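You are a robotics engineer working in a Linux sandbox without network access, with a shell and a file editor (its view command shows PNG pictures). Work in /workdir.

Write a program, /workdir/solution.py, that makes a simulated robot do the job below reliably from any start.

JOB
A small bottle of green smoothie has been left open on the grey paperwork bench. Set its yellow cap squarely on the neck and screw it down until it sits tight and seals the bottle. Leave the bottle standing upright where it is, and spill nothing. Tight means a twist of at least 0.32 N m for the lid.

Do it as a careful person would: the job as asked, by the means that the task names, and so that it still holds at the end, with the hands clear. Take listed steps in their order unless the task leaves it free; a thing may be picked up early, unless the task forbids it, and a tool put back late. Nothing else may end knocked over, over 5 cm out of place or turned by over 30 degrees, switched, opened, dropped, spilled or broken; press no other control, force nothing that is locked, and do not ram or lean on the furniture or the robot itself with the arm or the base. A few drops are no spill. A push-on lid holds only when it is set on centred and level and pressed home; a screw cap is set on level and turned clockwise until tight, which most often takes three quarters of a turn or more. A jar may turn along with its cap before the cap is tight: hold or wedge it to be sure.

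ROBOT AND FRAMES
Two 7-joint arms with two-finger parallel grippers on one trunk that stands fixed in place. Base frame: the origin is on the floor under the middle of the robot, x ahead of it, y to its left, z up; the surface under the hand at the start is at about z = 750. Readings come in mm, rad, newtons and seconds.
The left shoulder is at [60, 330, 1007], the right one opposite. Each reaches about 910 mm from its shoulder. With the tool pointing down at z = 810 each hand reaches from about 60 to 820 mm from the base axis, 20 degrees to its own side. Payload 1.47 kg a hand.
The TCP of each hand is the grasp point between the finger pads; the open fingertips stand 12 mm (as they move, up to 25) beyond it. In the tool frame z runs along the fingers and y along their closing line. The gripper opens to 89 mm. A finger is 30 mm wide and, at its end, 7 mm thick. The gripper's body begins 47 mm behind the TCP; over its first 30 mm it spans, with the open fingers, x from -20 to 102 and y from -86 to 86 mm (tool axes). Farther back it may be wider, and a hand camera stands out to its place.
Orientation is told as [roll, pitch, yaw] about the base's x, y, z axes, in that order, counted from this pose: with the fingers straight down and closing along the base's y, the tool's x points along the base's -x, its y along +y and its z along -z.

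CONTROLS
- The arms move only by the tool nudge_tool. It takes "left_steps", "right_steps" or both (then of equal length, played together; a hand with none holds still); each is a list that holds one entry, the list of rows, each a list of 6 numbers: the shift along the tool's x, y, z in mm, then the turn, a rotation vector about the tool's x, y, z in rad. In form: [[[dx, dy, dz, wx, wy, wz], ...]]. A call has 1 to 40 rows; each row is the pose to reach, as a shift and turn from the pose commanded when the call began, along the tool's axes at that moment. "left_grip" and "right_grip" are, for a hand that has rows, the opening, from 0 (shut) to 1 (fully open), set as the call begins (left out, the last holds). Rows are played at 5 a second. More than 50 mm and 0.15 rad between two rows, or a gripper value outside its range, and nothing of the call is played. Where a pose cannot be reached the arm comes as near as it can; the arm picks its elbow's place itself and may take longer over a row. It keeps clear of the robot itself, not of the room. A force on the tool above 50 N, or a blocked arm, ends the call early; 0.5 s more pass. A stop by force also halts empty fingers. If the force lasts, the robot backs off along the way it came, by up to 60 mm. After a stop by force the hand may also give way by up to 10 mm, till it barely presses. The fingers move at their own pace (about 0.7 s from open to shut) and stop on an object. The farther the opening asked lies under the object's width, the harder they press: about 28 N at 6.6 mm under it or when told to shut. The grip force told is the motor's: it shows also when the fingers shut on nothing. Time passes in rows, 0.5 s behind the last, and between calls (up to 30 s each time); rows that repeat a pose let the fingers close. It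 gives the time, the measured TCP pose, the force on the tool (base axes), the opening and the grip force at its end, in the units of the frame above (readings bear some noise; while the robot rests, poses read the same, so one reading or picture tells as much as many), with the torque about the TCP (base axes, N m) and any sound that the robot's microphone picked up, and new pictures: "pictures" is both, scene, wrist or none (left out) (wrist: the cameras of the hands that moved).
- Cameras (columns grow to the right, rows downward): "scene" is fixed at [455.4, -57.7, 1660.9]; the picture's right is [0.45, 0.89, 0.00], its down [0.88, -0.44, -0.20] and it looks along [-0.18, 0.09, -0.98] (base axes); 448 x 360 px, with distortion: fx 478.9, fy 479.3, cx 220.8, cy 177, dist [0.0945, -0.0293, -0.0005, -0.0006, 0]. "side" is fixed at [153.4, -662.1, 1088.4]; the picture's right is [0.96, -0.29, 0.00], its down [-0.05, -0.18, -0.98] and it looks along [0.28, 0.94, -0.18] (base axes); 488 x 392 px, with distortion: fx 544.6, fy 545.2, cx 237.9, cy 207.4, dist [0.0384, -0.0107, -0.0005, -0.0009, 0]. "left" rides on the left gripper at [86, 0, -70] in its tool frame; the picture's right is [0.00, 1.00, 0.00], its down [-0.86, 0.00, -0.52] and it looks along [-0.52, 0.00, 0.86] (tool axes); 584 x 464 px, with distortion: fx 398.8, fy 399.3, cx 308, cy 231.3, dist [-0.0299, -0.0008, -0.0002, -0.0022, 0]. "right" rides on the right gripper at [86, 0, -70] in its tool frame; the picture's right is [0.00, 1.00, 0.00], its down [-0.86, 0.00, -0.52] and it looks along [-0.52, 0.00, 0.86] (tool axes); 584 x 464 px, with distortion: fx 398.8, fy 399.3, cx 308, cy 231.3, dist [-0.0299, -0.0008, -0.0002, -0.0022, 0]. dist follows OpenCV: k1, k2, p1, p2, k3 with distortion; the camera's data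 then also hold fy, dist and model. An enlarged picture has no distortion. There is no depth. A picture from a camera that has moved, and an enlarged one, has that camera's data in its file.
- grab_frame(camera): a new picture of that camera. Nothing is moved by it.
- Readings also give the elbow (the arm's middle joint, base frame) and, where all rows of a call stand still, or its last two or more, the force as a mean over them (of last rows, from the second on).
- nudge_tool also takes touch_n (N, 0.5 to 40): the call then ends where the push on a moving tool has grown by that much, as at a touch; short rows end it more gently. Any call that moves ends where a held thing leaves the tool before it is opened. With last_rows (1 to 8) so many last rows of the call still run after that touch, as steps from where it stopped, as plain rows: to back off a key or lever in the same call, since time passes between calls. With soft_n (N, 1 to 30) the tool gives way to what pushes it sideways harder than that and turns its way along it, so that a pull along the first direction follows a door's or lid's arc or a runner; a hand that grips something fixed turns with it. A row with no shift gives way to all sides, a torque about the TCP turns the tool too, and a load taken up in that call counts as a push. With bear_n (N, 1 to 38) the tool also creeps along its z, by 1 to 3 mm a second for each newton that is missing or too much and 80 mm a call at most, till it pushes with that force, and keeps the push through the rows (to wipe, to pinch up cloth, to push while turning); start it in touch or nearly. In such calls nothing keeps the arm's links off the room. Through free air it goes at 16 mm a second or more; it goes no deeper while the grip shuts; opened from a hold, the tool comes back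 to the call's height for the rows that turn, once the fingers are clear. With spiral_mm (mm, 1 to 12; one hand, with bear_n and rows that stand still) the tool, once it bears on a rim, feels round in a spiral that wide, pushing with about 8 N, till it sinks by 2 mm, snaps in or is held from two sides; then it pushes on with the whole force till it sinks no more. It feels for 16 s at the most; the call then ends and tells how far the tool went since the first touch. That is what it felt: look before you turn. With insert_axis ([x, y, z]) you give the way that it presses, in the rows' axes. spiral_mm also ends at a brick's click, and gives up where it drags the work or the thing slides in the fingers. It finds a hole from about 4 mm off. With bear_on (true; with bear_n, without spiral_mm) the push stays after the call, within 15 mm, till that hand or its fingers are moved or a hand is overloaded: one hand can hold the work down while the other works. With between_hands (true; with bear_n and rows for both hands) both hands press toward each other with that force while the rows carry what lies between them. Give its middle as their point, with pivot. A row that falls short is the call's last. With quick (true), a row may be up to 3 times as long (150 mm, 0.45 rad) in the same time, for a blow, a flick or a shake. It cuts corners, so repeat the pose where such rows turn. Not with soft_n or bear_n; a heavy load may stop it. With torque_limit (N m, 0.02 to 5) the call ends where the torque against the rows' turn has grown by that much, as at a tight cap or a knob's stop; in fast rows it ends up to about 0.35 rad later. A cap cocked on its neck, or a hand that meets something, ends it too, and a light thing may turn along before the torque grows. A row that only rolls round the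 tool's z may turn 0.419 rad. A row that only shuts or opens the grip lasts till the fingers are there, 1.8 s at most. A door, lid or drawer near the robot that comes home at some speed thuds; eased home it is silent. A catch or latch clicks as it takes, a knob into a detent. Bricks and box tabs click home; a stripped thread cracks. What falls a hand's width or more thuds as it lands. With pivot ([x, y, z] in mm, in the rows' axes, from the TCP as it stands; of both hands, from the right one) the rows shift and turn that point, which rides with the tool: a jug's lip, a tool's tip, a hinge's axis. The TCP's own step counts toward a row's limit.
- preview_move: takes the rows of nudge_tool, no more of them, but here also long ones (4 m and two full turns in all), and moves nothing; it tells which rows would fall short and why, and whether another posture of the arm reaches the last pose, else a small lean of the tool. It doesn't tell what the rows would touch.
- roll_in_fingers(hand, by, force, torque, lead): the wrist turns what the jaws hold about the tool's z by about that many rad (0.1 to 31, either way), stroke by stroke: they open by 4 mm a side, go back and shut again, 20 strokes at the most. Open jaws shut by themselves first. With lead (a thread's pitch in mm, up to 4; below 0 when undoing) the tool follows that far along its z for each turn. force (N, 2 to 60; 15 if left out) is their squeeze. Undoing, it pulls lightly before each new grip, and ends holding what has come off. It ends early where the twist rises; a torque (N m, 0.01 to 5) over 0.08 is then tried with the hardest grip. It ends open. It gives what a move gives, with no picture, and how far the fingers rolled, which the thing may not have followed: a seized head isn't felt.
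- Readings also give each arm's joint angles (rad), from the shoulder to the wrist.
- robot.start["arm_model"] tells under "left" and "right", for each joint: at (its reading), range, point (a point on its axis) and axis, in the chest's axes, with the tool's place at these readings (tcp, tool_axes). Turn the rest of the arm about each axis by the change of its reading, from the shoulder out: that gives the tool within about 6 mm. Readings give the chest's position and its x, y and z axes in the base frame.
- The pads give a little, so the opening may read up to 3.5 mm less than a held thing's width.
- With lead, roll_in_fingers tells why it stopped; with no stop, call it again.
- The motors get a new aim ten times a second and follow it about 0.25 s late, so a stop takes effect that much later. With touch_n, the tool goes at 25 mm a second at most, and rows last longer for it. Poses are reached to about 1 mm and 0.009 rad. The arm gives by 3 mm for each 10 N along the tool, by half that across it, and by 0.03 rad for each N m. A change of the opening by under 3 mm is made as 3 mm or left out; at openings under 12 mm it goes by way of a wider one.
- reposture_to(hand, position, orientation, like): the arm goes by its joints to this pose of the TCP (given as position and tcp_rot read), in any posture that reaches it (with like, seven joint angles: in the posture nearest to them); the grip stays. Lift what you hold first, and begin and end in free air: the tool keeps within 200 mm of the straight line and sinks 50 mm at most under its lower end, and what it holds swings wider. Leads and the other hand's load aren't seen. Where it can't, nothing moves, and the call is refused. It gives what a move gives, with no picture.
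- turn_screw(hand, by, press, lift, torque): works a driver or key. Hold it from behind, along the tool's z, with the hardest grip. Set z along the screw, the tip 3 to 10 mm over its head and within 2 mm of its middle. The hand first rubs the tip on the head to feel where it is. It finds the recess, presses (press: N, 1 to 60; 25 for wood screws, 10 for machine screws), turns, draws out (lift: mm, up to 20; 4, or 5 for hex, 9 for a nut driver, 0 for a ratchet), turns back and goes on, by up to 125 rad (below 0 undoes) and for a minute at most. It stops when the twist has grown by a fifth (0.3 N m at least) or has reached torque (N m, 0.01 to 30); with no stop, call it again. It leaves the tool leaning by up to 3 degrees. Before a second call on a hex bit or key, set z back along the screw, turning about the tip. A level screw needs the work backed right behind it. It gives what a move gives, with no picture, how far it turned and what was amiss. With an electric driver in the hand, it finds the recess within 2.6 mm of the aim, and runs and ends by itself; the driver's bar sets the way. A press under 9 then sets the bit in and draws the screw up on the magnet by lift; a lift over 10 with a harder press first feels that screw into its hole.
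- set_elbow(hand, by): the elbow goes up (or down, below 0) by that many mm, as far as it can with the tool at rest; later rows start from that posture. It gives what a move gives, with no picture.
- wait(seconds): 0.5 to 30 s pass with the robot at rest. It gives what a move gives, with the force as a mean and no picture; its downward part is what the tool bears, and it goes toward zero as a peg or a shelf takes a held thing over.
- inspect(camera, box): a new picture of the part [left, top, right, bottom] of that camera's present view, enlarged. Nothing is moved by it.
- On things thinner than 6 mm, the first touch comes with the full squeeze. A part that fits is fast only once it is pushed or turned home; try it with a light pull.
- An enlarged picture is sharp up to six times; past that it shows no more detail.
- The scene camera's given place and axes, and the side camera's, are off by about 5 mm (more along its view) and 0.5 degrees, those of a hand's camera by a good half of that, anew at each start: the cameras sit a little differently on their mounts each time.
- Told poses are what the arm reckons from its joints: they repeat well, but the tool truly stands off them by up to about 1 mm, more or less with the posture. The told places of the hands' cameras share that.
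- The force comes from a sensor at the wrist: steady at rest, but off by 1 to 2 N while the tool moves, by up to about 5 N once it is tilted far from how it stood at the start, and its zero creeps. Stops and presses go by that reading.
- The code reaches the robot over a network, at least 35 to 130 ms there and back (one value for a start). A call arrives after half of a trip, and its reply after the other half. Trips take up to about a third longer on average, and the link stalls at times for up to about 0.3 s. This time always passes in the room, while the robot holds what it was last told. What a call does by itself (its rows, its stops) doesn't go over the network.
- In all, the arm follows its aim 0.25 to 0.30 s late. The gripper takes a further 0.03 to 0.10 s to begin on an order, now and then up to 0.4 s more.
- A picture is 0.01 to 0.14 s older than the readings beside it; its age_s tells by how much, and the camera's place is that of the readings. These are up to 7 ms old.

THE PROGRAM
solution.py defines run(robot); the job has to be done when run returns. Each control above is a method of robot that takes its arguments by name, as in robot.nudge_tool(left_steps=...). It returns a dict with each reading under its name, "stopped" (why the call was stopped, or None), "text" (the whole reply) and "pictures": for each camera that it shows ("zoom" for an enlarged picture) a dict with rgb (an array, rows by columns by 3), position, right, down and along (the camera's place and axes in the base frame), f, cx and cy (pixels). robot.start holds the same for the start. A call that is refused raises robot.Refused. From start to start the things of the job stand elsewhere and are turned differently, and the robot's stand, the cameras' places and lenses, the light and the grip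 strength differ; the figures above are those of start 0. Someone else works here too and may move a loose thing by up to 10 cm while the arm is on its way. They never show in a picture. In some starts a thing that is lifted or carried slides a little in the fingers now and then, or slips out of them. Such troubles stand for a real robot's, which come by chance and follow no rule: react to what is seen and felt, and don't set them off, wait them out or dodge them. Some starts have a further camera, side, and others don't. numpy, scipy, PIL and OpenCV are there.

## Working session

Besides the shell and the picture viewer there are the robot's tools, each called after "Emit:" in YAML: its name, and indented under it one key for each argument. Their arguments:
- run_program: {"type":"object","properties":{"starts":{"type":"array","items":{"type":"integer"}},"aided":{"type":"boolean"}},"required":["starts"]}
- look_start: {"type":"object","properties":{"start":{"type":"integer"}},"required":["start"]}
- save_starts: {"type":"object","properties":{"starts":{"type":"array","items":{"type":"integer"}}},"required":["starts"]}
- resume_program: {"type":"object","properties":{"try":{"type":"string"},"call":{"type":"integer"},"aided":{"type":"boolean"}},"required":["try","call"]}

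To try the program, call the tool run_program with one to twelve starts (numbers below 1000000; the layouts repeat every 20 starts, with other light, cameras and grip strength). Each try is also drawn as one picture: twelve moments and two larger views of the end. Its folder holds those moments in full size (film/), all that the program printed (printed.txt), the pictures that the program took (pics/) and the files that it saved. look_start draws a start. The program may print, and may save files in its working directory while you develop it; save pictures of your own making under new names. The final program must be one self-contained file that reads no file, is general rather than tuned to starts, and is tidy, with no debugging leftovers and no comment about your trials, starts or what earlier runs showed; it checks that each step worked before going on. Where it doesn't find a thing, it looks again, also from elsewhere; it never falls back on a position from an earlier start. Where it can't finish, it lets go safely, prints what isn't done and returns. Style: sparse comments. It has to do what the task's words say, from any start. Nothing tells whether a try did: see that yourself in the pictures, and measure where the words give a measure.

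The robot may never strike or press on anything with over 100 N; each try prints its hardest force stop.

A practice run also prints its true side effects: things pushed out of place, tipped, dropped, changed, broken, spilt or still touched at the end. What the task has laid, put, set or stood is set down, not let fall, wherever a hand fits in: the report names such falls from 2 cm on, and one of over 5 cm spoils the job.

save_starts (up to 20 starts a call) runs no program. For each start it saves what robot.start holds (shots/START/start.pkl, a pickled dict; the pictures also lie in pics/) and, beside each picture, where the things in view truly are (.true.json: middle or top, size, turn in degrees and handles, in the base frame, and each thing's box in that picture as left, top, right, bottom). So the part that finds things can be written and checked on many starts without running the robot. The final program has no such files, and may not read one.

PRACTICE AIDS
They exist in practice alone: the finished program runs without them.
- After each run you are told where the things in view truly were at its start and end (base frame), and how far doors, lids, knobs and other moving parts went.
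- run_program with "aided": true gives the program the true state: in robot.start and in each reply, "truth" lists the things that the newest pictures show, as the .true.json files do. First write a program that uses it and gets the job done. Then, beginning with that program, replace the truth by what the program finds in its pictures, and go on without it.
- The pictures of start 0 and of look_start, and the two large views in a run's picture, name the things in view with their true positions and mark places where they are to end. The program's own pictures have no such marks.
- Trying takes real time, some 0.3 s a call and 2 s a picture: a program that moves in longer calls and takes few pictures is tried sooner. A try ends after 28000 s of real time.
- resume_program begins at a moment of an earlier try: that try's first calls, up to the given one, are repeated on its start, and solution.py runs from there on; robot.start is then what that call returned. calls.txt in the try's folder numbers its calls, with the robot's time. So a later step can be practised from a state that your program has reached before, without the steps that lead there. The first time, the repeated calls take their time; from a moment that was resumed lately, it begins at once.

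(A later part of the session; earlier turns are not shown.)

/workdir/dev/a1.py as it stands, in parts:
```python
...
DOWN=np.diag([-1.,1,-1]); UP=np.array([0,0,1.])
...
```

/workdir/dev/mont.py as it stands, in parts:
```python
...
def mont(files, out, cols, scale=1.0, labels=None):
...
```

View /workdir/dev/m.png

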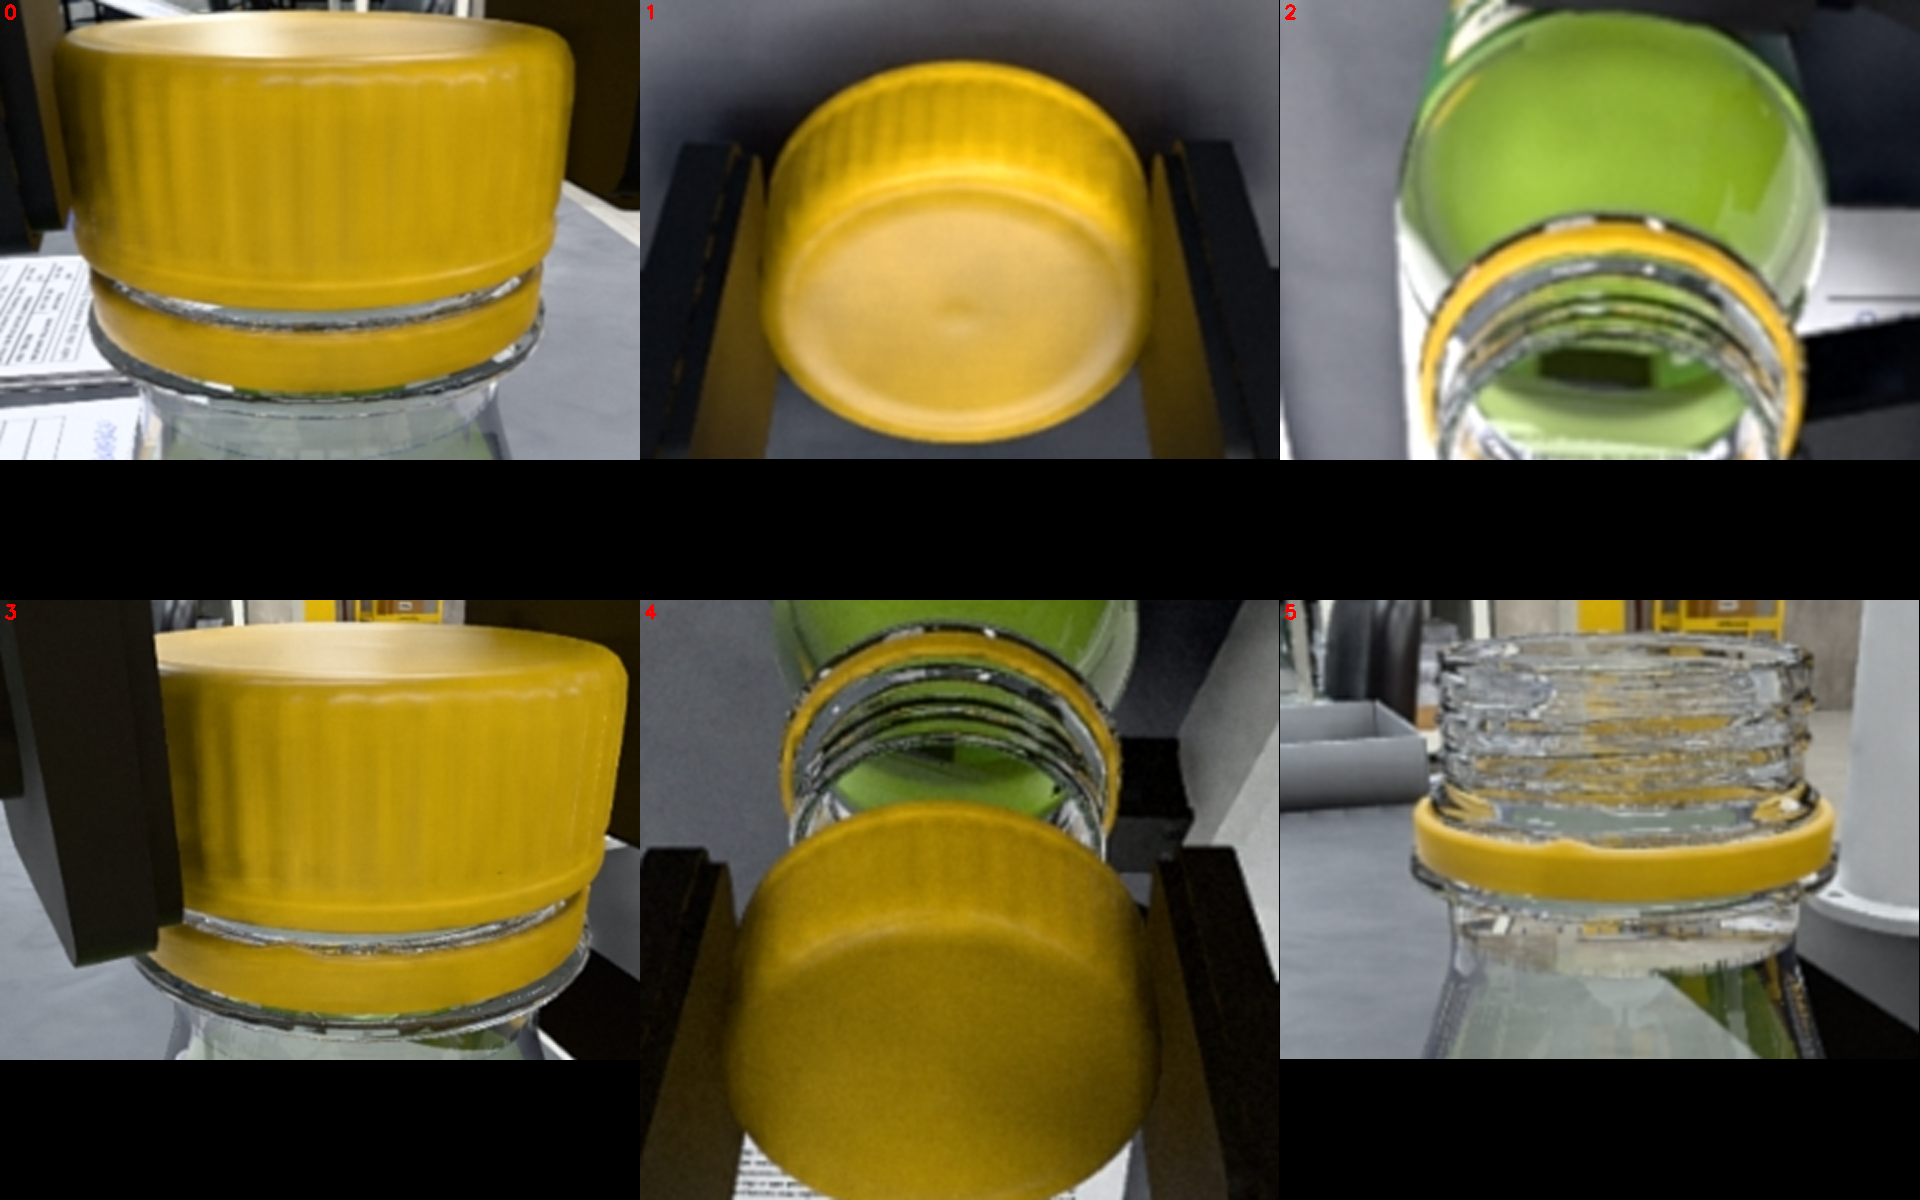

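```bash
cd /workdir; cat > dev/vis.py <<'E'
import cv2
import numpy as np
from scipy.optimize import least_squares
from scipy.spatial.transform import Rotation

UP = np.array([0.0, 0.0, 1.0])
BENCH = 750.0
CAP_RADIUS, CAP_HALF = 20.5, 7.7
CAP_PROFILE = [(20.2, -7.7), (20.5, 5.9), (20.0, 7.1), (18.8, 7.7)]
COLLAR_PROFILE = [(20.5, -2.2), (20.5, 2.2)]
COLLAR_HEIGHT = 883.0
BODY_PROFILE = [(28.0, -44.0), (28.0, 44.0)]
BODY_HEIGHT = 798.0

def unit(v):
    return v / np.linalg.norm(v, axis=-1, keepdims=True)

def rot(vector):
    return Rotation.from_rotvec(vector).as_matrix()

def rings(profile, centre, axis=UP, count=60):
    a = unit(np.cross(axis, [0.6, 0.8, 0.01]))
    angles = np.arange(count)[:, None] * 2 * np.pi / count
    circle = np.cos(angles) * a + np.sin(angles) * np.cross(axis, a)
    return np.vstack([centre + r * circle + h * axis for r, h in profile])

class View:
    def __init__(self, picture, shift=0.0):
        self.origin = np.array(picture["position"]) + shift
        self.axes = np.array([picture["right"], picture["down"], picture["along"]])
        self.focal = np.array([picture["f"], picture.get("fy", picture["f"])])
        self.middle = np.array([picture["cx"], picture["cy"]])
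        matrix = np.vstack([np.c_[np.diag(self.focal), self.middle], UP])
        rgb = cv2.undistort(np.float32(picture["rgb"]), matrix, np.array(picture.get("dist", [0.0] * 5)))
        high, low = rgb.max(2), rgb.min(2)
        grey = rgb[(high - low < 0.35 * high) & (high > 35) & (high < 235)]
        if len(grey) > 100:
            rgb /= np.median(grey / grey.mean(1, keepdims=True), 0)
        self.rgb = cv2.GaussianBlur(rgb, (0, 0), 0.7)
        r, g, b = np.moveaxis(self.rgb, 2, 0)
        scale = self.rgb.max(2) + 25
        self.chroma = np.clip((r + g) / 2 - b - 2.5 * np.maximum(g - r, 0) - 2 * np.maximum(0.6 * r - g, 0), 0, None)
        self.yellow = self.chroma / scale
        self.green = np.minimum(g - b, 3 * (g - r)) / scale

    def project(self, points):
        local = (points - self.origin) @ self.axes.T
        return local[..., :2] / np.maximum(local[..., 2:], 1.0) * self.focal + self.middle

    def at_height(self, pixel, z):
        ray = np.append((pixel - self.middle) / self.focal, 1.0) @ self.axes
        return self.origin + ray * (z - self.origin[2]) / ray[2]

    def inside(self, pixels, margin=2):
        return ((pixels > margin) & (pixels < np.array(self.rgb.shape[1::-1]) - 1 - margin)).all(-1)

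    def outline(self, points):
        pixels = self.project(points)
        return pixels[cv2.convexHull(np.float32(pixels), returnPoints=False)[:, 0]]

def sample(image, pixels):
    return cv2.remap(image, np.float32(pixels), None, cv2.INTER_LINEAR)

def normals(polygon):
    edges = unit(np.roll(polygon, -1, 0) - polygon)
    return np.c_[edges[:, 1], -edges[:, 0]]

def spread(polygon, count):
    closed = np.vstack([polygon, polygon[:1]])
    length = np.r_[0, np.cumsum(np.linalg.norm(np.diff(closed, axis=0), axis=1))]
    at = (np.arange(count) + 0.5) * length[-1] / count
    points = np.c_[np.interp(at, length, closed[:, 0]), np.interp(at, length, closed[:, 1])]
    return points, normals(polygon)[np.searchsorted(length, at) - 1]

def fit_outline(view, shape, guess, slack, reaches, keep=None, dbg=None):
    guess = np.array(guess, float)
    params, share = guess, 0.0
    for reach in reaches:
        points, outward = spread(view.outline(shape(params)), 90)
        use = view.inside(points)
        if keep is not None:
            use &= keep(outward)
        if use.sum() < 20:
            return params, 0.0
        points, outward = points[use], outward[use]
        steps = np.arange(-reach - 1, reach + 1.01, 0.25)
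        lines = points[:, None] + outward[:, None] * steps[:, None]
        chroma = sample(view.chroma, lines)
        drop = chroma[:, :-8] - chroma[:, 8:]
        best = drop.argmax(1)
        weight = np.clip(drop - 0.6 * drop.max(1, keepdims=True), 0, None) * (np.abs(np.arange(drop.shape[1]) - best[:, None]) <= 8)
        offset = (weight * steps[4:-4]).sum(1) / (weight.sum(1) + 1e-6)
        edges = points + outward * offset[:, None]
        inner = sample(view.yellow, (edges - 2 * outward)[None])[0]
        good = (drop.max(1) > 10) & (inner > 0.2)
        if good.sum() < 15:
            return params, 0.0

        def misfit(p):
            polygon = view.outline(shape(p))
            n = normals(polygon)
            return (edges[good] @ n.T - (polygon * n).sum(1)).max(1)

        scale = max(0.4, reach / 6)
        params = least_squares(lambda p: np.r_[misfit(p), (p - guess) / slack], params, loss="cauchy", f_scale=scale,
                               x_scale=slack, max_nfev=15).x
        share = np.sum(np.abs(misfit(params)) < 1.0) / len(points)
    if dbg is not None:
        dbg.update(edges=edges[good], res=misfit(params), poly=view.outline(shape(params)))
    return params, share
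E
cat > dev/v3.py <<'E'
import pickle,sys,cv2,numpy as np,glob,time
sys.path.insert(0,'dev'); from mont import mont; from vis import *
np.set_printoptions(precision=2,suppress=True,linewidth=200)
def draw(v,d,s=3,half=100):
    c=d['poly'].mean(0).astype(int); x0,y0=max(c[0]-half,0),max(c[1]-half,0)
    im=cv2.resize(np.clip(v.rgb,0,255).astype(np.uint8)[y0:y0+2*half,x0:x0+2*half,::-1],None,fx=s,fy=s,interpolation=cv2.INTER_CUBIC)
    t=lambda p:((p-[x0,y0]+.5)*s-.5)
    cv2.polylines(im,[(t(d['poly'])*16).astype(np.int32)],True,(255,0,0),1,cv2.LINE_AA,4)
    for p,r in zip(d['edges'],d['res']): cv2.circle(im,tuple(t(p).round().astype(int)),2,(0,255,0) if abs(r)<1 else (0,0,255),-1)
    return im
if __name__=='__main__':
  ims=[];lab=[]
  for s in (0,1,2,3,5,6,7,8,9,10):
    L=pickle.load(open(f'runs/008_start{s}/log.pkl','rb'))
    for x in L:
        if x['tag'] in('R0','R1','R2','R3','R4'):
            v=View(x['pic']); C=np.array([*x['truth']['lid']['centre'][:2],757.7]); d={}; t=time.time()
            p,sh=fit_outline(v,lambda p:rings(CAP_PROFILE,p),C,np.array([20,20,20.]),[20,6,3,2],dbg=d)
            print(s,x['tag'],x['R'].T@(p-C),'%.2f rms %.2f'%(sh,np.sqrt(np.mean(d['res']**2))),'%.2f'%(time.time()-t))
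            if x['tag']=='R4': ims.append(draw(v,d,2)); lab.append(s)
  mont(ims,'dev/m.png',5,1,lab)
E
python3 dev/v3.py
```

```text
0 R0 [-1.11 -3.25  3.79] 1.00 rms 0.17 0.02
0 R1 [-0.74 -1.47  4.18] 1.00 rms 0.20 0.02
0 R2 [-2.22 -1.25  3.62] 1.00 rms 0.36 0.02
0 R3 [-2.66 -0.36  3.21] 0.90 rms 0.57 0.02
0 R4 [-3.21 -0.68  2.58] 0.82 rms 0.63 0.02
1 R0 [ 3.04 -1.89  1.79] 1.00 rms 0.20 0.02
1 R1 [ 3.12 -0.86  2.31] 1.00 rms 0.19 0.02
1 R2 [1.55 0.02 1.66] 1.00 rms 0.33 0.02
1 R3 [ 1.62 -0.09  1.24] 0.89 rms 0.58 0.02
1 R4 [1.42 0.18 0.91] 0.82 rms 0.65 0.03
2 R0 [-1.25 -0.06  1.54] 1.00 rms 0.17 0.01
2 R1 [-1.48 -0.49  1.92] 1.00 rms 0.21 0.01
2 R2 [-1.95 -0.17  1.62] 1.00 rms 0.39 0.02
2 R3 [-3.15 -0.34  1.93] 0.88 rms 0.64 0.03
2 R4 [-3.27 -0.28  1.75] 0.82 rms 0.72 0.03
3 R0 [-1.53  0.23  3.64] 1.00 rms 0.18 0.01
3 R1 [-1.61 -0.12  2.41] 1.00 rms 0.20 0.01
3 R2 [-1.86 -0.35  1.4 ] 1.00 rms 0.40 0.02
3 R3 [-2.39 -0.89  1.26] 0.86 rms 0.63 0.03
3 R4 [-2.55 -0.85  0.66] 0.83 rms 0.67 0.03
5 R0 [-0.64 -2.27  3.56] 1.00 rms 0.19 0.01
5 R1 [ 1.94 -1.89  3.57] 1.00 rms 0.20 0.02
5 R2 [ 1.98 -1.64  1.45] 1.00 rms 0.41 0.02
5 R3 [ 2.3  -1.33  1.13] 0.83 rms 0.63 0.03
5 R4 [ 2.16 -1.5   0.34] 0.80 rms 0.71 0.03
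6 R0 [-2.52 -1.74 12.28] 1.00 rms 0.25 0.02
6 R1 [-2.29 -0.97 11.57] 0.99 rms 0.30 0.02
6 R2 [-2.84 -1.25  8.83] 1.00 rms 0.41 0.02
6 R3 [-3.34 -1.26  8.03] 0.90 rms 0.58 0.02
6 R4 [-3.82 -1.27  7.81] 0.81 rms 0.66 0.02
7 R0 [ 4.16 -0.84  0.75] 1.00 rms 0.21 0.02
7 R1 [ 4.33 -0.9  -0.56] 1.00 rms 0.27 0.02
7 R2 [ 4.51 -1.03 -2.15] 0.97 rms 0.48 0.02
7 R3 [ 3.96 -0.96 -2.92] 0.83 rms 0.66 0.03
7 R4 [ 3.88 -1.26 -3.37] 0.82 rms 0.68 0.03
8 R0 [-4.08 -0.59  2.38] 1.00 rms 0.16 0.02
8 R1 [-4.08 -1.35  3.35] 1.00 rms 0.22 0.02
8 R2 [-4.21 -1.41  2.78] 1.00 rms 0.34 0.02
8 R3 [-4.45 -0.91  2.55] 0.90 rms 0.60 0.03
8 R4 [-4.57 -1.12  2.19] 0.82 rms 0.66 0.03
9 R0 [-3.17 -0.54  2.7 ] 1.00 rms 0.20 0.01
9 R1 [-3.01 -0.42  1.13] 1.00 rms 0.26 0.02
9 R2 [-3.12 -0.61  0.07] 0.99 rms 0.46 0.02
9 R3 [-3.25 -0.55 -0.72] 0.88 rms 0.60 0.02
9 R4 [-3.5  -0.57 -1.19] 0.84 rms 0.67 0.03
10 R0 [ 2.07 -0.5  10.1 ] 1.00 rms 0.20 0.02
10 R1 [ 1.93 -0.47  8.84] 1.00 rms 0.24 0.02
10 R2 [ 1.14 -0.45  7.31] 1.00 rms 0.43 0.02
10 R3 [-0.63 -0.62  6.96] 0.89 rms 0.61 0.03
10 R4 [-0.6  -0.41  6.87] 0.84 rms 0.65 0.03
```

View /workdir/dev/m.png

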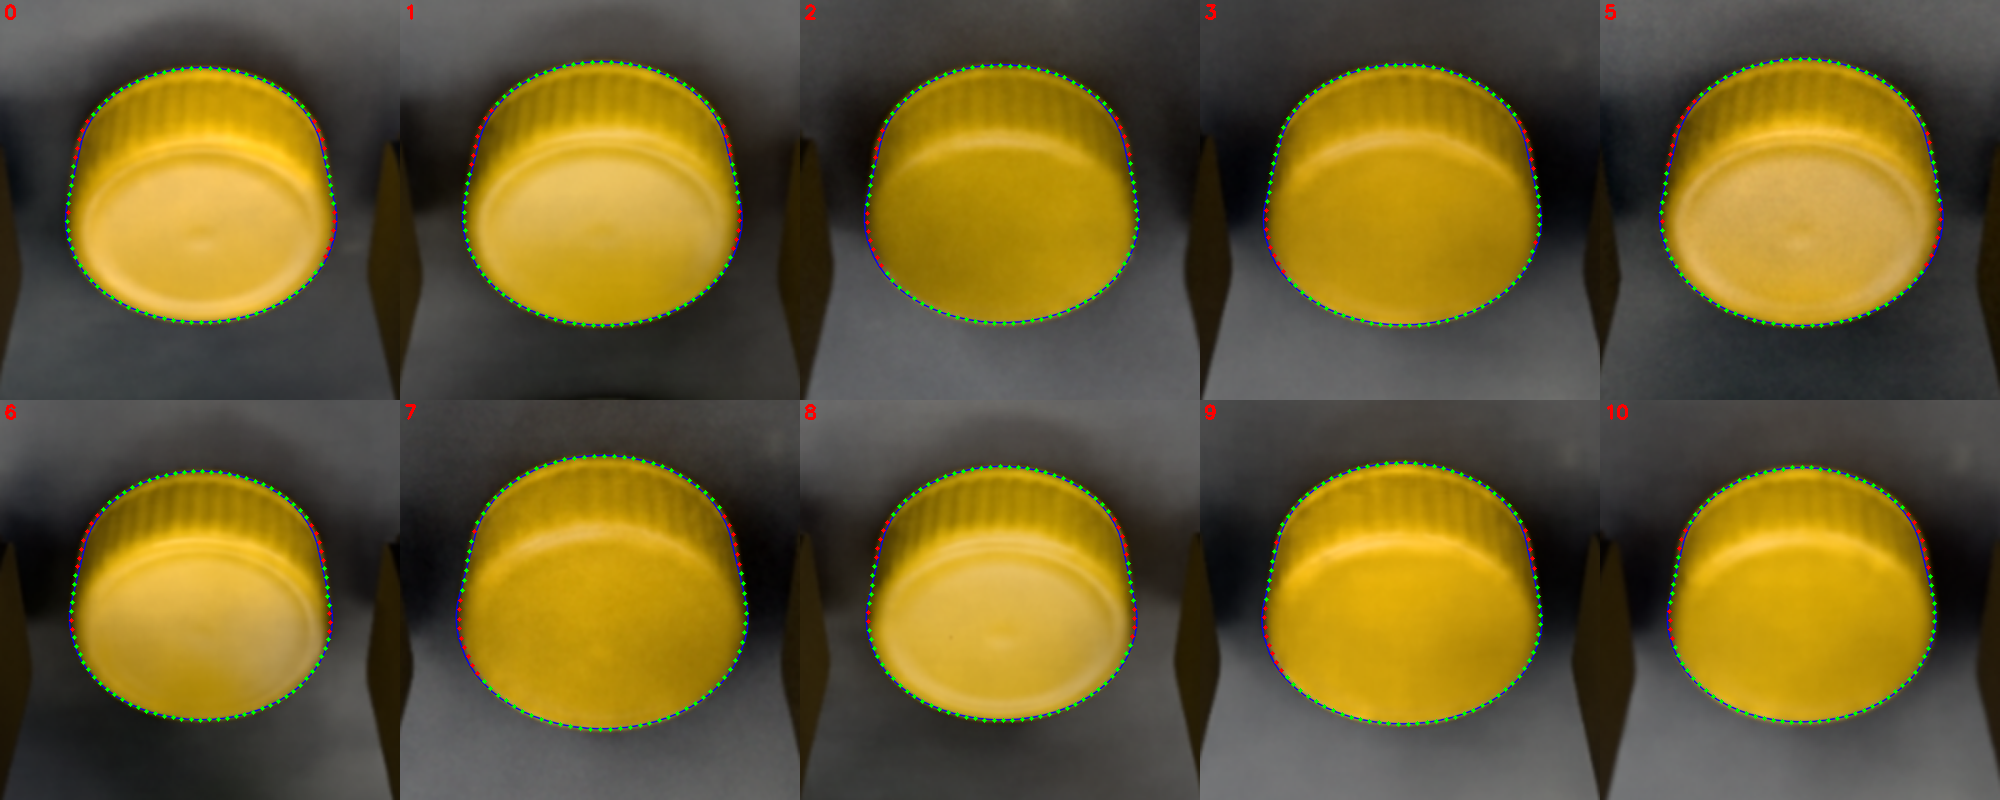

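```bash
cd /workdir; cat > dev/v4.py <<'E'
import pickle,sys,cv2,numpy as np,glob,time
sys.path.insert(0,'dev'); from mont import mont; from vis import *
np.set_printoptions(precision=2,suppress=True,linewidth=200)
import copy
data=[]
S=(0,1,2,3,5,6,7,8,9,10)
for k,s in enumerate(S):
    L=pickle.load(open(f'runs/008_start{s}/log.pkl','rb'))
    for x in L:
        if x['tag'] in('R1','R2','R3','R4'):
            v=View(x['pic']); C=np.array([*x['truth']['lid']['centre'][:2],757.7]); d={}
            p,sh=fit_outline(v,lambda p:rings(CAP_PROFILE,p),C,np.array([20,20,20.]),[20,6,4,4],dbg=d)
            data.append((k,v,v.origin.copy(),v.axes.copy(),x['R'],C,d['edges']))
def prof(q): return [(20.5,-7.7),(20.5,-7.7+q[4]),(q[0],7.7-q[1]),(q[0]-.3*q[2],7.7-.3*q[1]),(q[0]-q[2],7.7)]
def f(z):
    out=[]
    for k,v,o,ax,R,C,e in data:
        c=z[5+6*k:11+6*k]; v.origin=o+R@c[:3]; v.axes=ax@rot(R@c[3:]/100).T
        poly=v.outline(rings(prof(z),C,count=90)); n=normals(poly)
        out.append((e@n.T-(poly*n).sum(1)).max(1)-z[3])
    return np.r_[np.concatenate(out),z[5:].reshape(-1,6)[:,3:].ravel()*3,z[4]-1]
r=least_squares(f,np.r_[20,1.5,1.5,0,1,np.zeros(60)],loss='soft_l1',f_scale=.3,max_nfev=25,diff_step=None)
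print(r.x[:5],np.sqrt(np.mean(r.fun**2))); print(r.x[5:].reshape(-1,6)); print(prof(r.x))
E
time python3 dev/v4.py
```

```text
[19.89  2.86  3.15  0.04  0.01] 0.467666815647807
[[ 2.88  0.17  0.45 -0.51 -0.97 -0.02]
 [-1.97 -0.55  1.61 -0.49 -0.5  -0.01]
 [ 2.43  0.19  0.84 -0.09 -0.39 -0.  ]
 [ 1.68  1.17  1.46  0.42 -0.21  0.02]
 [-3.21  1.3   1.31 -0.21  0.2  -0.01]
 [ 3.32  1.38 -4.69  0.11 -0.84 -0.  ]
 [-4.64  1.11  5.39  0.13 -0.21 -0.04]
 [ 3.28  0.86 -0.31 -0.21  0.18 -0.  ]
 [ 2.47  0.56  3.1   0.01 -0.07  0.06]
 [ 0.63  0.3  -3.45 -0.08 -1.2   0.01]]
[(20.5, -7.7), (20.5, np.float64(-7.6860705656100885)), (np.float64(19.894632208527945), np.float64(4.836611632136538)), (np.float64(18.94908338773055), np.float64(6.840983489640962)), (np.float64(16.742802805869957), 7.7)]
real	0m13.392s
user	0m15.305s
sys	0m0.429s
```

```bash
cd /workdir; cat > dev/v4.py <<'E'
import pickle,sys,cv2,numpy as np,glob,time
sys.path.insert(0,'dev'); from mont import mont; from vis import *
np.set_printoptions(precision=2,suppress=True,linewidth=200)
S=(0,1,2,3,5,6,7,8,9,10)
for K in (1e4,100,25):
  data=[]
  for k,s in enumerate(S):
    L=pickle.load(open(f'runs/008_start{s}/log.pkl','rb'))
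    for x in L:
        if x['tag'] in('R1','R2','R3','R4'):
            v=View(x['pic']); C=np.array([*x['truth']['lid']['centre'][:2],757.7]); d={}
            v.chroma=v.chroma/(v.rgb.max(2)+K)*(K+150)
            p,sh=fit_outline(v,lambda p:rings(CAP_PROFILE,p),C,np.array([20,20,20.]),[20,6,4,4],dbg=d)
            data.append((k,v,v.origin.copy(),v.axes.copy(),x['R'],C,d['edges']))
  def prof(q): return [(20.5,-7.7),(q[0],q[4]-q[1]),(q[0]-.3*q[2],q[4]-.3*q[1]),(q[0]-q[2],q[4])]
  def f(z):
    out=[]
    for k,v,o,ax,R,C,e in data:
        c=z[5+6*k:11+6*k]; v.origin=o+R@c[:3]; v.axes=ax@rot(R@c[3:]/100).T
        poly=v.outline(rings(prof(z),C,count=90)); n=normals(poly)
        out.append((e@n.T-(poly*n).sum(1)).max(1)-z[3])
    return np.r_[np.concatenate(out),z[5:].reshape(-1,6)[:,3:].ravel()*3,(z[1]-z[2])*3]
  r=least_squares(f,np.r_[20,1.5,1.5,0,7.7,np.zeros(60)],loss='soft_l1',f_scale=.3,max_nfev=25,diff_step=None)
  print(K,r.x[:5],np.sqrt(np.mean(r.fun[:-31]**2)),r.x[5:].reshape(-1,6).mean(0),r.x[5:].reshape(-1,6).std(0))
E
time python3 dev/v4.py
```

```text
10000.0 [19.86  2.59  2.7   0.06  7.38] 0.44925685641856977 [ 0.54  0.65  0.73 -0.09 -0.36  0.  ] [2.76 0.59 2.77 0.27 0.45 0.03]
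100 [19.94  3.04  3.09  0.76  7.68] 0.43900446694475354 [ 0.61  0.65  0.48 -0.07 -0.33 -0.01] [2.77 0.61 2.75 0.28 0.44 0.03]
25 [19.93  3.23  3.14  1.16  7.64] 0.45615741239563606 [ 0.22  0.66  0.71 -0.06 -0.2  -0.01] [2.78 0.63 2.72 0.29 0.43 0.02]
real	0m33.908s
user	0m39.302s
sys	0m0.547s
```

```bash
cd /workdir; cat > dev/v4.py <<'E'
import pickle,sys,cv2,numpy as np,glob,time
sys.path.insert(0,'dev'); from mont import mont; from vis import *
np.set_printoptions(precision=3,suppress=True,linewidth=200)
S=(0,1,2,3,5,6,7,8,9,10); DOWN=np.diag([-1.,1,-1])
for mode in (0,1):
  data=[]
  for k,s in enumerate(S):
    L=pickle.load(open(f'runs/008_start{s}/log.pkl','rb'))
    for x in L:
        if x['tag'] in('R1','R2','R3','R4'):
            v=View(x['pic']); C=np.array([*x['truth']['lid']['centre'][:2],757.7]); d={}
            mp=np.array(x['r']['right_position']); mR=Rotation.from_euler('xyz',x['r']['right_tcp_rot']).as_matrix()@DOWN
            if s==0 and mode: print(mR.T@(v.origin-mp),(v.axes@mR).ravel(), x['p']-mp)
            if mode: v.origin=x['p']+x['R']@mR.T@(v.origin-mp); v.axes=v.axes@mR@x['R'].T
            p,sh=fit_outline(v,lambda p:rings(CAP_PROFILE,p),C,np.array([20,20,20.]),[20,6,4,4],dbg=d)
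            data.append((k,v,v.origin.copy(),v.axes.copy(),x['R'],C,d['edges']))
  def prof(q): return [(20.5,-7.7),(q[0],q[4]-q[1]),(q[0]-.3*q[2],q[4]-.3*q[1]),(q[0]-q[2],q[4])]
  def f(z):
    out=[]
    for k,v,o,ax,R,C,e in data:
        c=z[5+6*k:11+6*k]; v.origin=o+R@c[:3]; v.axes=ax@rot(R@c[3:]/100).T
        poly=v.outline(rings(prof(z),C,count=90)); n=normals(poly)
        out.append((e@n.T-(poly*n).sum(1)).max(1)-z[3])
    return np.r_[np.concatenate(out),z[5:].reshape(-1,6)[:,3:].ravel()*3,(z[1]-z[2])*3]
  r=least_squares(f,np.r_[20,1.5,1.5,0,7.7,np.zeros(60)],loss='soft_l1',f_scale=.3,max_nfev=25,diff_step=None)
  print(mode,r.x[:5],np.sqrt(np.mean(r.fun[:-31]**2)),r.x[5:].reshape(-1,6).mean(0),r.x[5:].reshape(-1,6).std(0))
E
time python3 dev/v4.py
```

```text
0 [19.85   2.559  2.676  0.046  7.369] 0.4563371705981761 [ 0.535  0.649  0.738 -0.092 -0.356  0.001] [2.762 0.591 2.769 0.268 0.453 0.026]
[ 86.559  -0.296 -69.854] [-0.001  1.    -0.001 -0.856 -0.001 -0.517 -0.517  0.     0.856] [-0.075 -0.075  0.15 ]
[ 86.171  -0.732 -69.859] [ 0.001  1.    -0.002 -0.856 -0.    -0.516 -0.516  0.002  0.856] [-0.24  0.24 -0.24]
[ 86.334   0.088 -69.559] [ 0.     1.    -0.    -0.857  0.    -0.516 -0.516  0.     0.857] [-0.4  -0.08  0.16]
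[ 86.368  -0.605 -69.759] [-0.002  1.    -0.001 -0.856 -0.002 -0.517 -0.517  0.     0.856] [-0.32 -0.08 -0.48]
1 [19.931  2.414  2.21   0.041  7.336] 0.8422386655534526 [ 0.757  0.51   0.28  -0.167 -0.386 -0.   ] [2.965 0.893 2.69  0.46  0.476 0.022]
real	0m20.801s
user	0m24.503s
sys	0m0.426s
```

```bash
cd /workdir; cat > dev/v5.py <<'E'
import pickle,sys,cv2,numpy as np,glob,time
sys.path.insert(0,'dev'); from mont import mont; from vis import *
np.set_printoptions(precision=3,suppress=True,linewidth=200)
S=(0,1,2,3,5,6,7,8,9,10); DOWN=np.diag([-1.,1,-1])
A=[];P=[]
for s in S:
    for x in pickle.load(open(f'runs/008_start{s}/log.pkl','rb')):
        h=x['cam']
        if h=='scene': continue
        p=x['pic']; mp=np.array(x['r'][h+'_position']); mR=Rotation.from_euler('xyz',x['r'][h+'_tcp_rot']).as_matrix()@DOWN
        P.append(mR.T@(p['position']-mp)); A.append(np.array([p['right'],p['down'],p['along']])@mR)
print(np.mean(P,0),np.std(P,0)); np.set_printoptions(precision=5); print(np.mean(A,0),np.std(A,0)); print(p['position'],p['right'],p['age_s'])
np.set_printoptions(precision=2)
A=np.mean(A,0);P=np.mean(P,0)
for s in (0,7):
    for x in pickle.load(open(f'runs/008_start{s}/log.pkl','rb')):
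        h=x['cam']
        if h!='right': continue
        p=x['pic']; R=np.array([p['right'],p['down'],p['along']]).T@A; t=p['position']-R@P
        mR=Rotation.from_euler('xyz',x['r'][h+'_tcp_rot']).as_matrix()@DOWN
        print(x['tag'],t,x['r'][h+'_position'],x['p'],R[:2,2]*1000,mR[:2,2]*1000)
E
python3 dev/v5.py
```

```text
[ 86.446   0.127 -69.918] [0.46  0.432 0.37 ]
[[ 0.00022  1.      -0.00016]
 [-0.85603  0.00011 -0.51694]
 [-0.51694  0.00025  0.85602]] [[0.0011  0.00004 0.00122]
 [0.00063 0.00107 0.00103]
 [0.00103 0.00124 0.00062]]
[416.9 202.5 910.2] [-0.9283  0.3718  0.0017] 0.036
R0 [440.96 -60.35 989.57] [440.4, -59.7, 989.6] [440.2  -59.85 989.8 ] [-1.24 -3.52] [ 0.01 -3.  ]
R1 [440.56 -60.11 949.75] [440.1, -59.9, 949.8] [440.02 -59.98 949.95] [-1.51 -3.57] [-0.93 -3.89]
R2 [441.03 -60.25 850.18] [440.3, -60.3, 850.3] [440.06 -60.06 850.06] [-0.95  2.59] [0.7  2.92]
R3 [440.55 -59.91 794.31] [440.5, -59.9, 794.8] [440.1  -59.98 794.96] [-1.59  1.83] [-1.25  3.38]
R4 [441.22 -60.01 778.44] [440.4, -59.9, 778.6] [440.08 -59.98 778.12] [-0.51  3.09] [0.69 2.92]
G0 [440.36 -60.13 778.01] [439.8, -59.9, 778.3] [440.02 -59.96 778.16] [-0.83  2.81] [0.69 2.92]
G1 [440.42 -60.53 960.1 ] [439.5, -60.2, 960.1] [439.9  -60.04 960.02] [-0.37  1.47] [0.46 1.95]
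N1 [484.14  32.38 959.24] [483.9, 32.9, 959.8] [483.98  32.18 959.96] [-4.14 -0.97] [-4.    0.07]
N2 [483.76  31.71 937.85] [483.4, 31.8, 938.0] [483.88  31.96 938.  ] [-3.92 -0.52] [-4.    0.07]
S [484.61  31.4  916.32] [484.1, 31.9, 916.7] [484.1  31.9 916.7] [-3.06 -1.65] [-2.    0.04]
E [484.31  31.78 990.42] [483.7, 31.9, 990.6] [483.7  31.9 990.6] [1.61 0.49] [2.99 0.21]
R0 [440.48 -59.5  990.32] [440.5, -59.9, 990.1] [440.25 -59.95 990.05] [0.42 2.42] [0. 2.]
R1 [439.36 -59.61 950.  ] [439.3, -59.9, 949.9] [439.77 -59.97 949.97] [0.2  1.67] [0. 2.]
R2 [439.6  -59.6  849.63] [440.1, -59.9, 849.9] [440.02 -59.98 849.98] [-0.61  1.08] [0. 2.]
R3 [440.28 -60.56 794.83] [440.3, -61.0, 795.0] [440.06 -60.2  795.  ] [0.56 1.48] [0. 2.]
R4 [439.71 -60.2  778.45] [440.0, -60.3, 778.4] [440.   -60.06 778.08] [0.87 1.85] [0. 2.]
G0 [439.99 -59.39 778.65] [440.1, -59.5, 778.5] [440.02 -59.95 778.16] [0.7 1.7] [0. 2.]
G1 [439.59 -59.03 960.74] [439.6, -59.8, 960.0] [439.92 -59.96 960.  ] [ 0.64 -1.61] [ 0. -2.]
N1 [376.3   84.01 959.85] [376.3, 83.9, 959.7] [376.86  83.18 959.94] [ 0.78 -0.84] [ 0. -2.]
N2 [376.49  83.43 938.12] [376.6, 83.4, 938.4] [376.92  83.08 938.08] [ 0.51 -0.72] [0. 0.]
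S [376.05  83.73 913.89] [376.5, 83.4, 913.6] [376.5  83.4 913.6] [0.06 1.34] [0. 2.]
E [376.56  83.73 987.75] [376.5, 83.4, 987.7] [376.5  83.4 987.7] [-0.97  1.89] [-0.18  1.99]
```

```bash
cd /workdir; sed -i 's/^CAP_PROFILE = .*/CAP_PROFILE = [(20.5, -7.7), (19.85, 4.8), (19.05, 6.6), (17.2, 7.4)]/' dev/vis.py; cat > dev/v6.py <<'E'
import pickle,sys,cv2,numpy as np,glob,time
sys.path.insert(0,'dev'); from mont import mont; from vis import *; from v3 import draw
np.set_printoptions(precision=2,suppress=True,linewidth=200)
S=(0,1,2,3,5,6,7,8,9,10)
ims=[];lab=[]
for s in S:
    L={x['tag']:x for x in pickle.load(open(f'runs/008_start{s}/log.pkl','rb'))}
    off=[]
    for t in ('R2','R3','R4'):
        x=L[t]; v=View(x['pic']); C=np.array([*x['truth']['lid']['centre'][:2],757.7])
        p,sh=fit_outline(v,lambda p:rings(CAP_PROFILE,p),C,np.array([20,20,20.]),[20,6,3,2]); off.append(x['R'].T@(C-p))
    print(s,'cap offs',np.array(off).ravel()); off=np.mean(off,0)
    for t in ('L1','L2','L3','L4','L5','N1','N2'):
        if t not in L: continue
        x=L[t]; v=View(x['pic'],x['R']@off if t[0]=='N' else 0); C=np.array([*x['truth']['smoothie bottle']['centre'][:2],883.]); d={}
        p,sh=fit_outline(v,lambda p:rings(COLLAR_PROFILE,p),C,np.array([20,20,20.]),[16,6,3,2],dbg=d,keep=(lambda n:n[:,1]>-.5) if t[0]=='L' else (lambda n:n[:,1]<.3))
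        print('  ',t,x['R'].T@(p-C),'%.2f'%sh,'rms %.2f'%np.median(np.abs(d['res'])) if d else '')
        if t in('L3','N1') and d: ims.append(draw(v,d,2,75)); lab.append(s)
mont(ims,'dev/m.png',6,1,lab)
E
python3 dev/v6.py
```

```text
0 cap offs [ 1.15  1.23  0.06  1.44  0.34 -0.52  1.99  0.73 -0.26]
   L1 [ 4.22 -2.17 -2.9 ] 1.00 rms 0.17
   L2 [ 1.38 -1.93  1.59] 0.94 rms 0.20
   L3 [ 1.88 -1.78  0.37] 1.00 rms 0.18
   L4 [ 1.64 -1.75 -1.  ] 0.92 rms 0.29
   L5 [ 0.91 -1.83  1.07] 0.88 rms 0.36
   N1 [-0.46 -1.37  0.14] 0.91 rms 0.18
   N2 [-1.32 -0.92  1.  ] 0.98 rms 0.16
1 cap offs [-2.59 -0.01  2.09 -2.78  0.1   1.46 -2.59 -0.12  1.44]
   L1 [ 2.67 -4.06 -1.62] 1.00 rms 0.16
   L2 [-0.23 -2.27  3.64] 1.00 rms 0.17
   L3 [-0.22 -2.5   4.  ] 0.98 rms 0.10
   L4 [ 0.28 -2.27  2.44] 0.90 rms 0.24
   L5 [-0.66 -2.68  4.54] 0.92 rms 0.31
   N1 [-3.28  0.17  0.88] 0.94 rms 0.18
2 cap offs [0.94 0.19 1.97 1.94 0.33 0.73 2.03 0.23 0.58]
   L1 [ 2.2  -2.93  0.37] 0.98 rms 0.15
   L2 [-0.27 -2.8   5.7 ] 0.92 rms 0.17
   L3 [ 0.73 -2.71  4.75] 1.00 rms 0.11
   L4 [ 0.64 -2.6   3.13] 0.92 rms 0.22
   L5 [-0.41 -2.47  4.97] 0.90 rms 0.34
   N1 [ 0.06  1.04 -0.71] 0.94 rms 0.29
   N2 [-0.63  0.63  0.36] 0.91 rms 0.26
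3 cap offs [0.87 0.32 2.13 1.35 0.79 1.23 1.44 0.76 1.53]
   L1 [-3.54  2.36  5.59] 0.98 rms 0.19
   L2 [-6.02  2.49  8.96] 1.00 rms 0.13
   L3 [  16.41    2.99 -141.36] 0.00 
   L4 [-5.96  2.35  6.99] 0.98 rms 0.31
   L5 [-6.93  2.7  10.03] 0.96 rms 0.45
   N1 [ 0.08 -0.14  0.21] 0.89 rms 0.16
   N2 [-0.97 -0.36  1.07] 0.92 rms 0.15
5 cap offs [-3.01  1.64  2.26 -3.44  1.39  1.55 -3.25  1.56  1.9 ]
   L1 [ 1.66 -1.81  3.86] 1.00 rms 0.15
   L2 [-1.   -0.87  7.41] 0.90 rms 0.23
   L3 [-0.27 -0.81  6.22] 1.00 rms 0.10
   L4 [-0.96 -0.87  4.83] 1.00 rms 0.30
   L5 [-1.72 -1.8   6.48] 0.98 rms 0.40
   N1 [-4.28  0.34  1.25] 0.96 rms 0.16
   N2 [-4.01  0.12  1.16] 0.96 rms 0.18
6 cap offs [ 1.71  1.26 -4.96  2.04  1.26 -5.13  2.53  1.27 -5.29]
   L1 [ 3.16 -0.83  0.55] 1.00 rms 0.15
   L2 [ 1.43 -1.01  4.14] 1.00 rms 0.13
   L3 [ 2.11 -1.39  3.14] 1.00 rms 0.18
   L4 [ 2.11 -1.31  1.6 ] 0.92 rms 0.41
   L5 [ 1.43 -1.38  3.14] 0.92 rms 0.47
   N1 [-0.83 -0.28  0.92] 0.98 rms 0.22
   N2 [-1.07 -0.53  1.25] 0.94 rms 0.21
7 cap offs [-5.34  0.94  5.5  -4.9   0.86  5.32 -4.86  1.15  5.48]
   L1 [ 2.05  1.92 -3.84] 1.00 rms 0.14
   L2 [0.6  1.79 0.02] 1.00 rms 0.15
   L3 [ 1.05  1.61 -0.73] 0.96 rms 0.15
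   L4 [ 0.97  1.52 -2.13] 0.96 rms 0.28
   L5 [ 0.03  1.68 -0.19] 1.00 rms 0.31
   N1 [-0.48 -0.35  0.76] 0.91 rms 0.22
   N2 [-0.57 -0.44  1.4 ] 0.91 rms 0.24
8 cap offs [3.09 1.39 0.93 3.16 0.93 0.17 3.28 1.12 0.17]
   L1 [-2.01  0.16 -0.01] 0.94 rms 0.11
   L2 [-5.55 -0.36  6.45] 0.94 rms 0.22
   L3 [-4.85 -0.67  7.02] 1.00 rms 0.14
   L4 [-4.82 -0.9   5.62] 0.96 rms 0.33
   L5 [-5.81 -1.04  7.77] 0.98 rms 0.41
   N1 [-1.14 -0.    0.54] 0.89 rms 0.18
   N2 [-1.55  0.15  1.33] 0.91 rms 0.18
9 cap offs [2.16 0.58 3.33 2.12 0.51 3.22 2.4  0.48 3.29]
   L1 [0.3  1.54 3.64] 0.98 rms 0.21
   L2 [-1.51  1.27  7.29] 0.96 rms 0.20
   L3 [-1.08  0.95  5.63] 0.86 rms 0.29
   L4 [-1.36  0.5   4.57] 0.96 rms 0.31
   L5 [-2.21  0.88  7.22] 1.00 rms 0.38
   N1 [-0.71 -0.54  0.72] 0.96 rms 0.14
   N2 [-0.8  -0.25  1.18] 0.93 rms 0.13
10 cap offs [-2.03  0.42 -3.75 -0.49  0.55 -4.26 -0.64  0.32 -4.38]
   L1 [ 2.76 -1.94  0.33] 1.00 rms 0.14
   L2 [ 1.24 -1.85  4.57] 1.00 rms 0.11
   L3 [ 1.89 -1.53  3.51] 1.00 rms 0.12
   L4 [ 1.71 -1.61  1.78] 0.92 rms 0.27
   L5 [ 0.74 -1.88  4.16] 0.98 rms 0.27
   N1 [-0.32 -0.22 -0.29] 0.91 rms 0.28
   N2 [-0.91 -0.14  0.31] 0.91 rms 0.33
```

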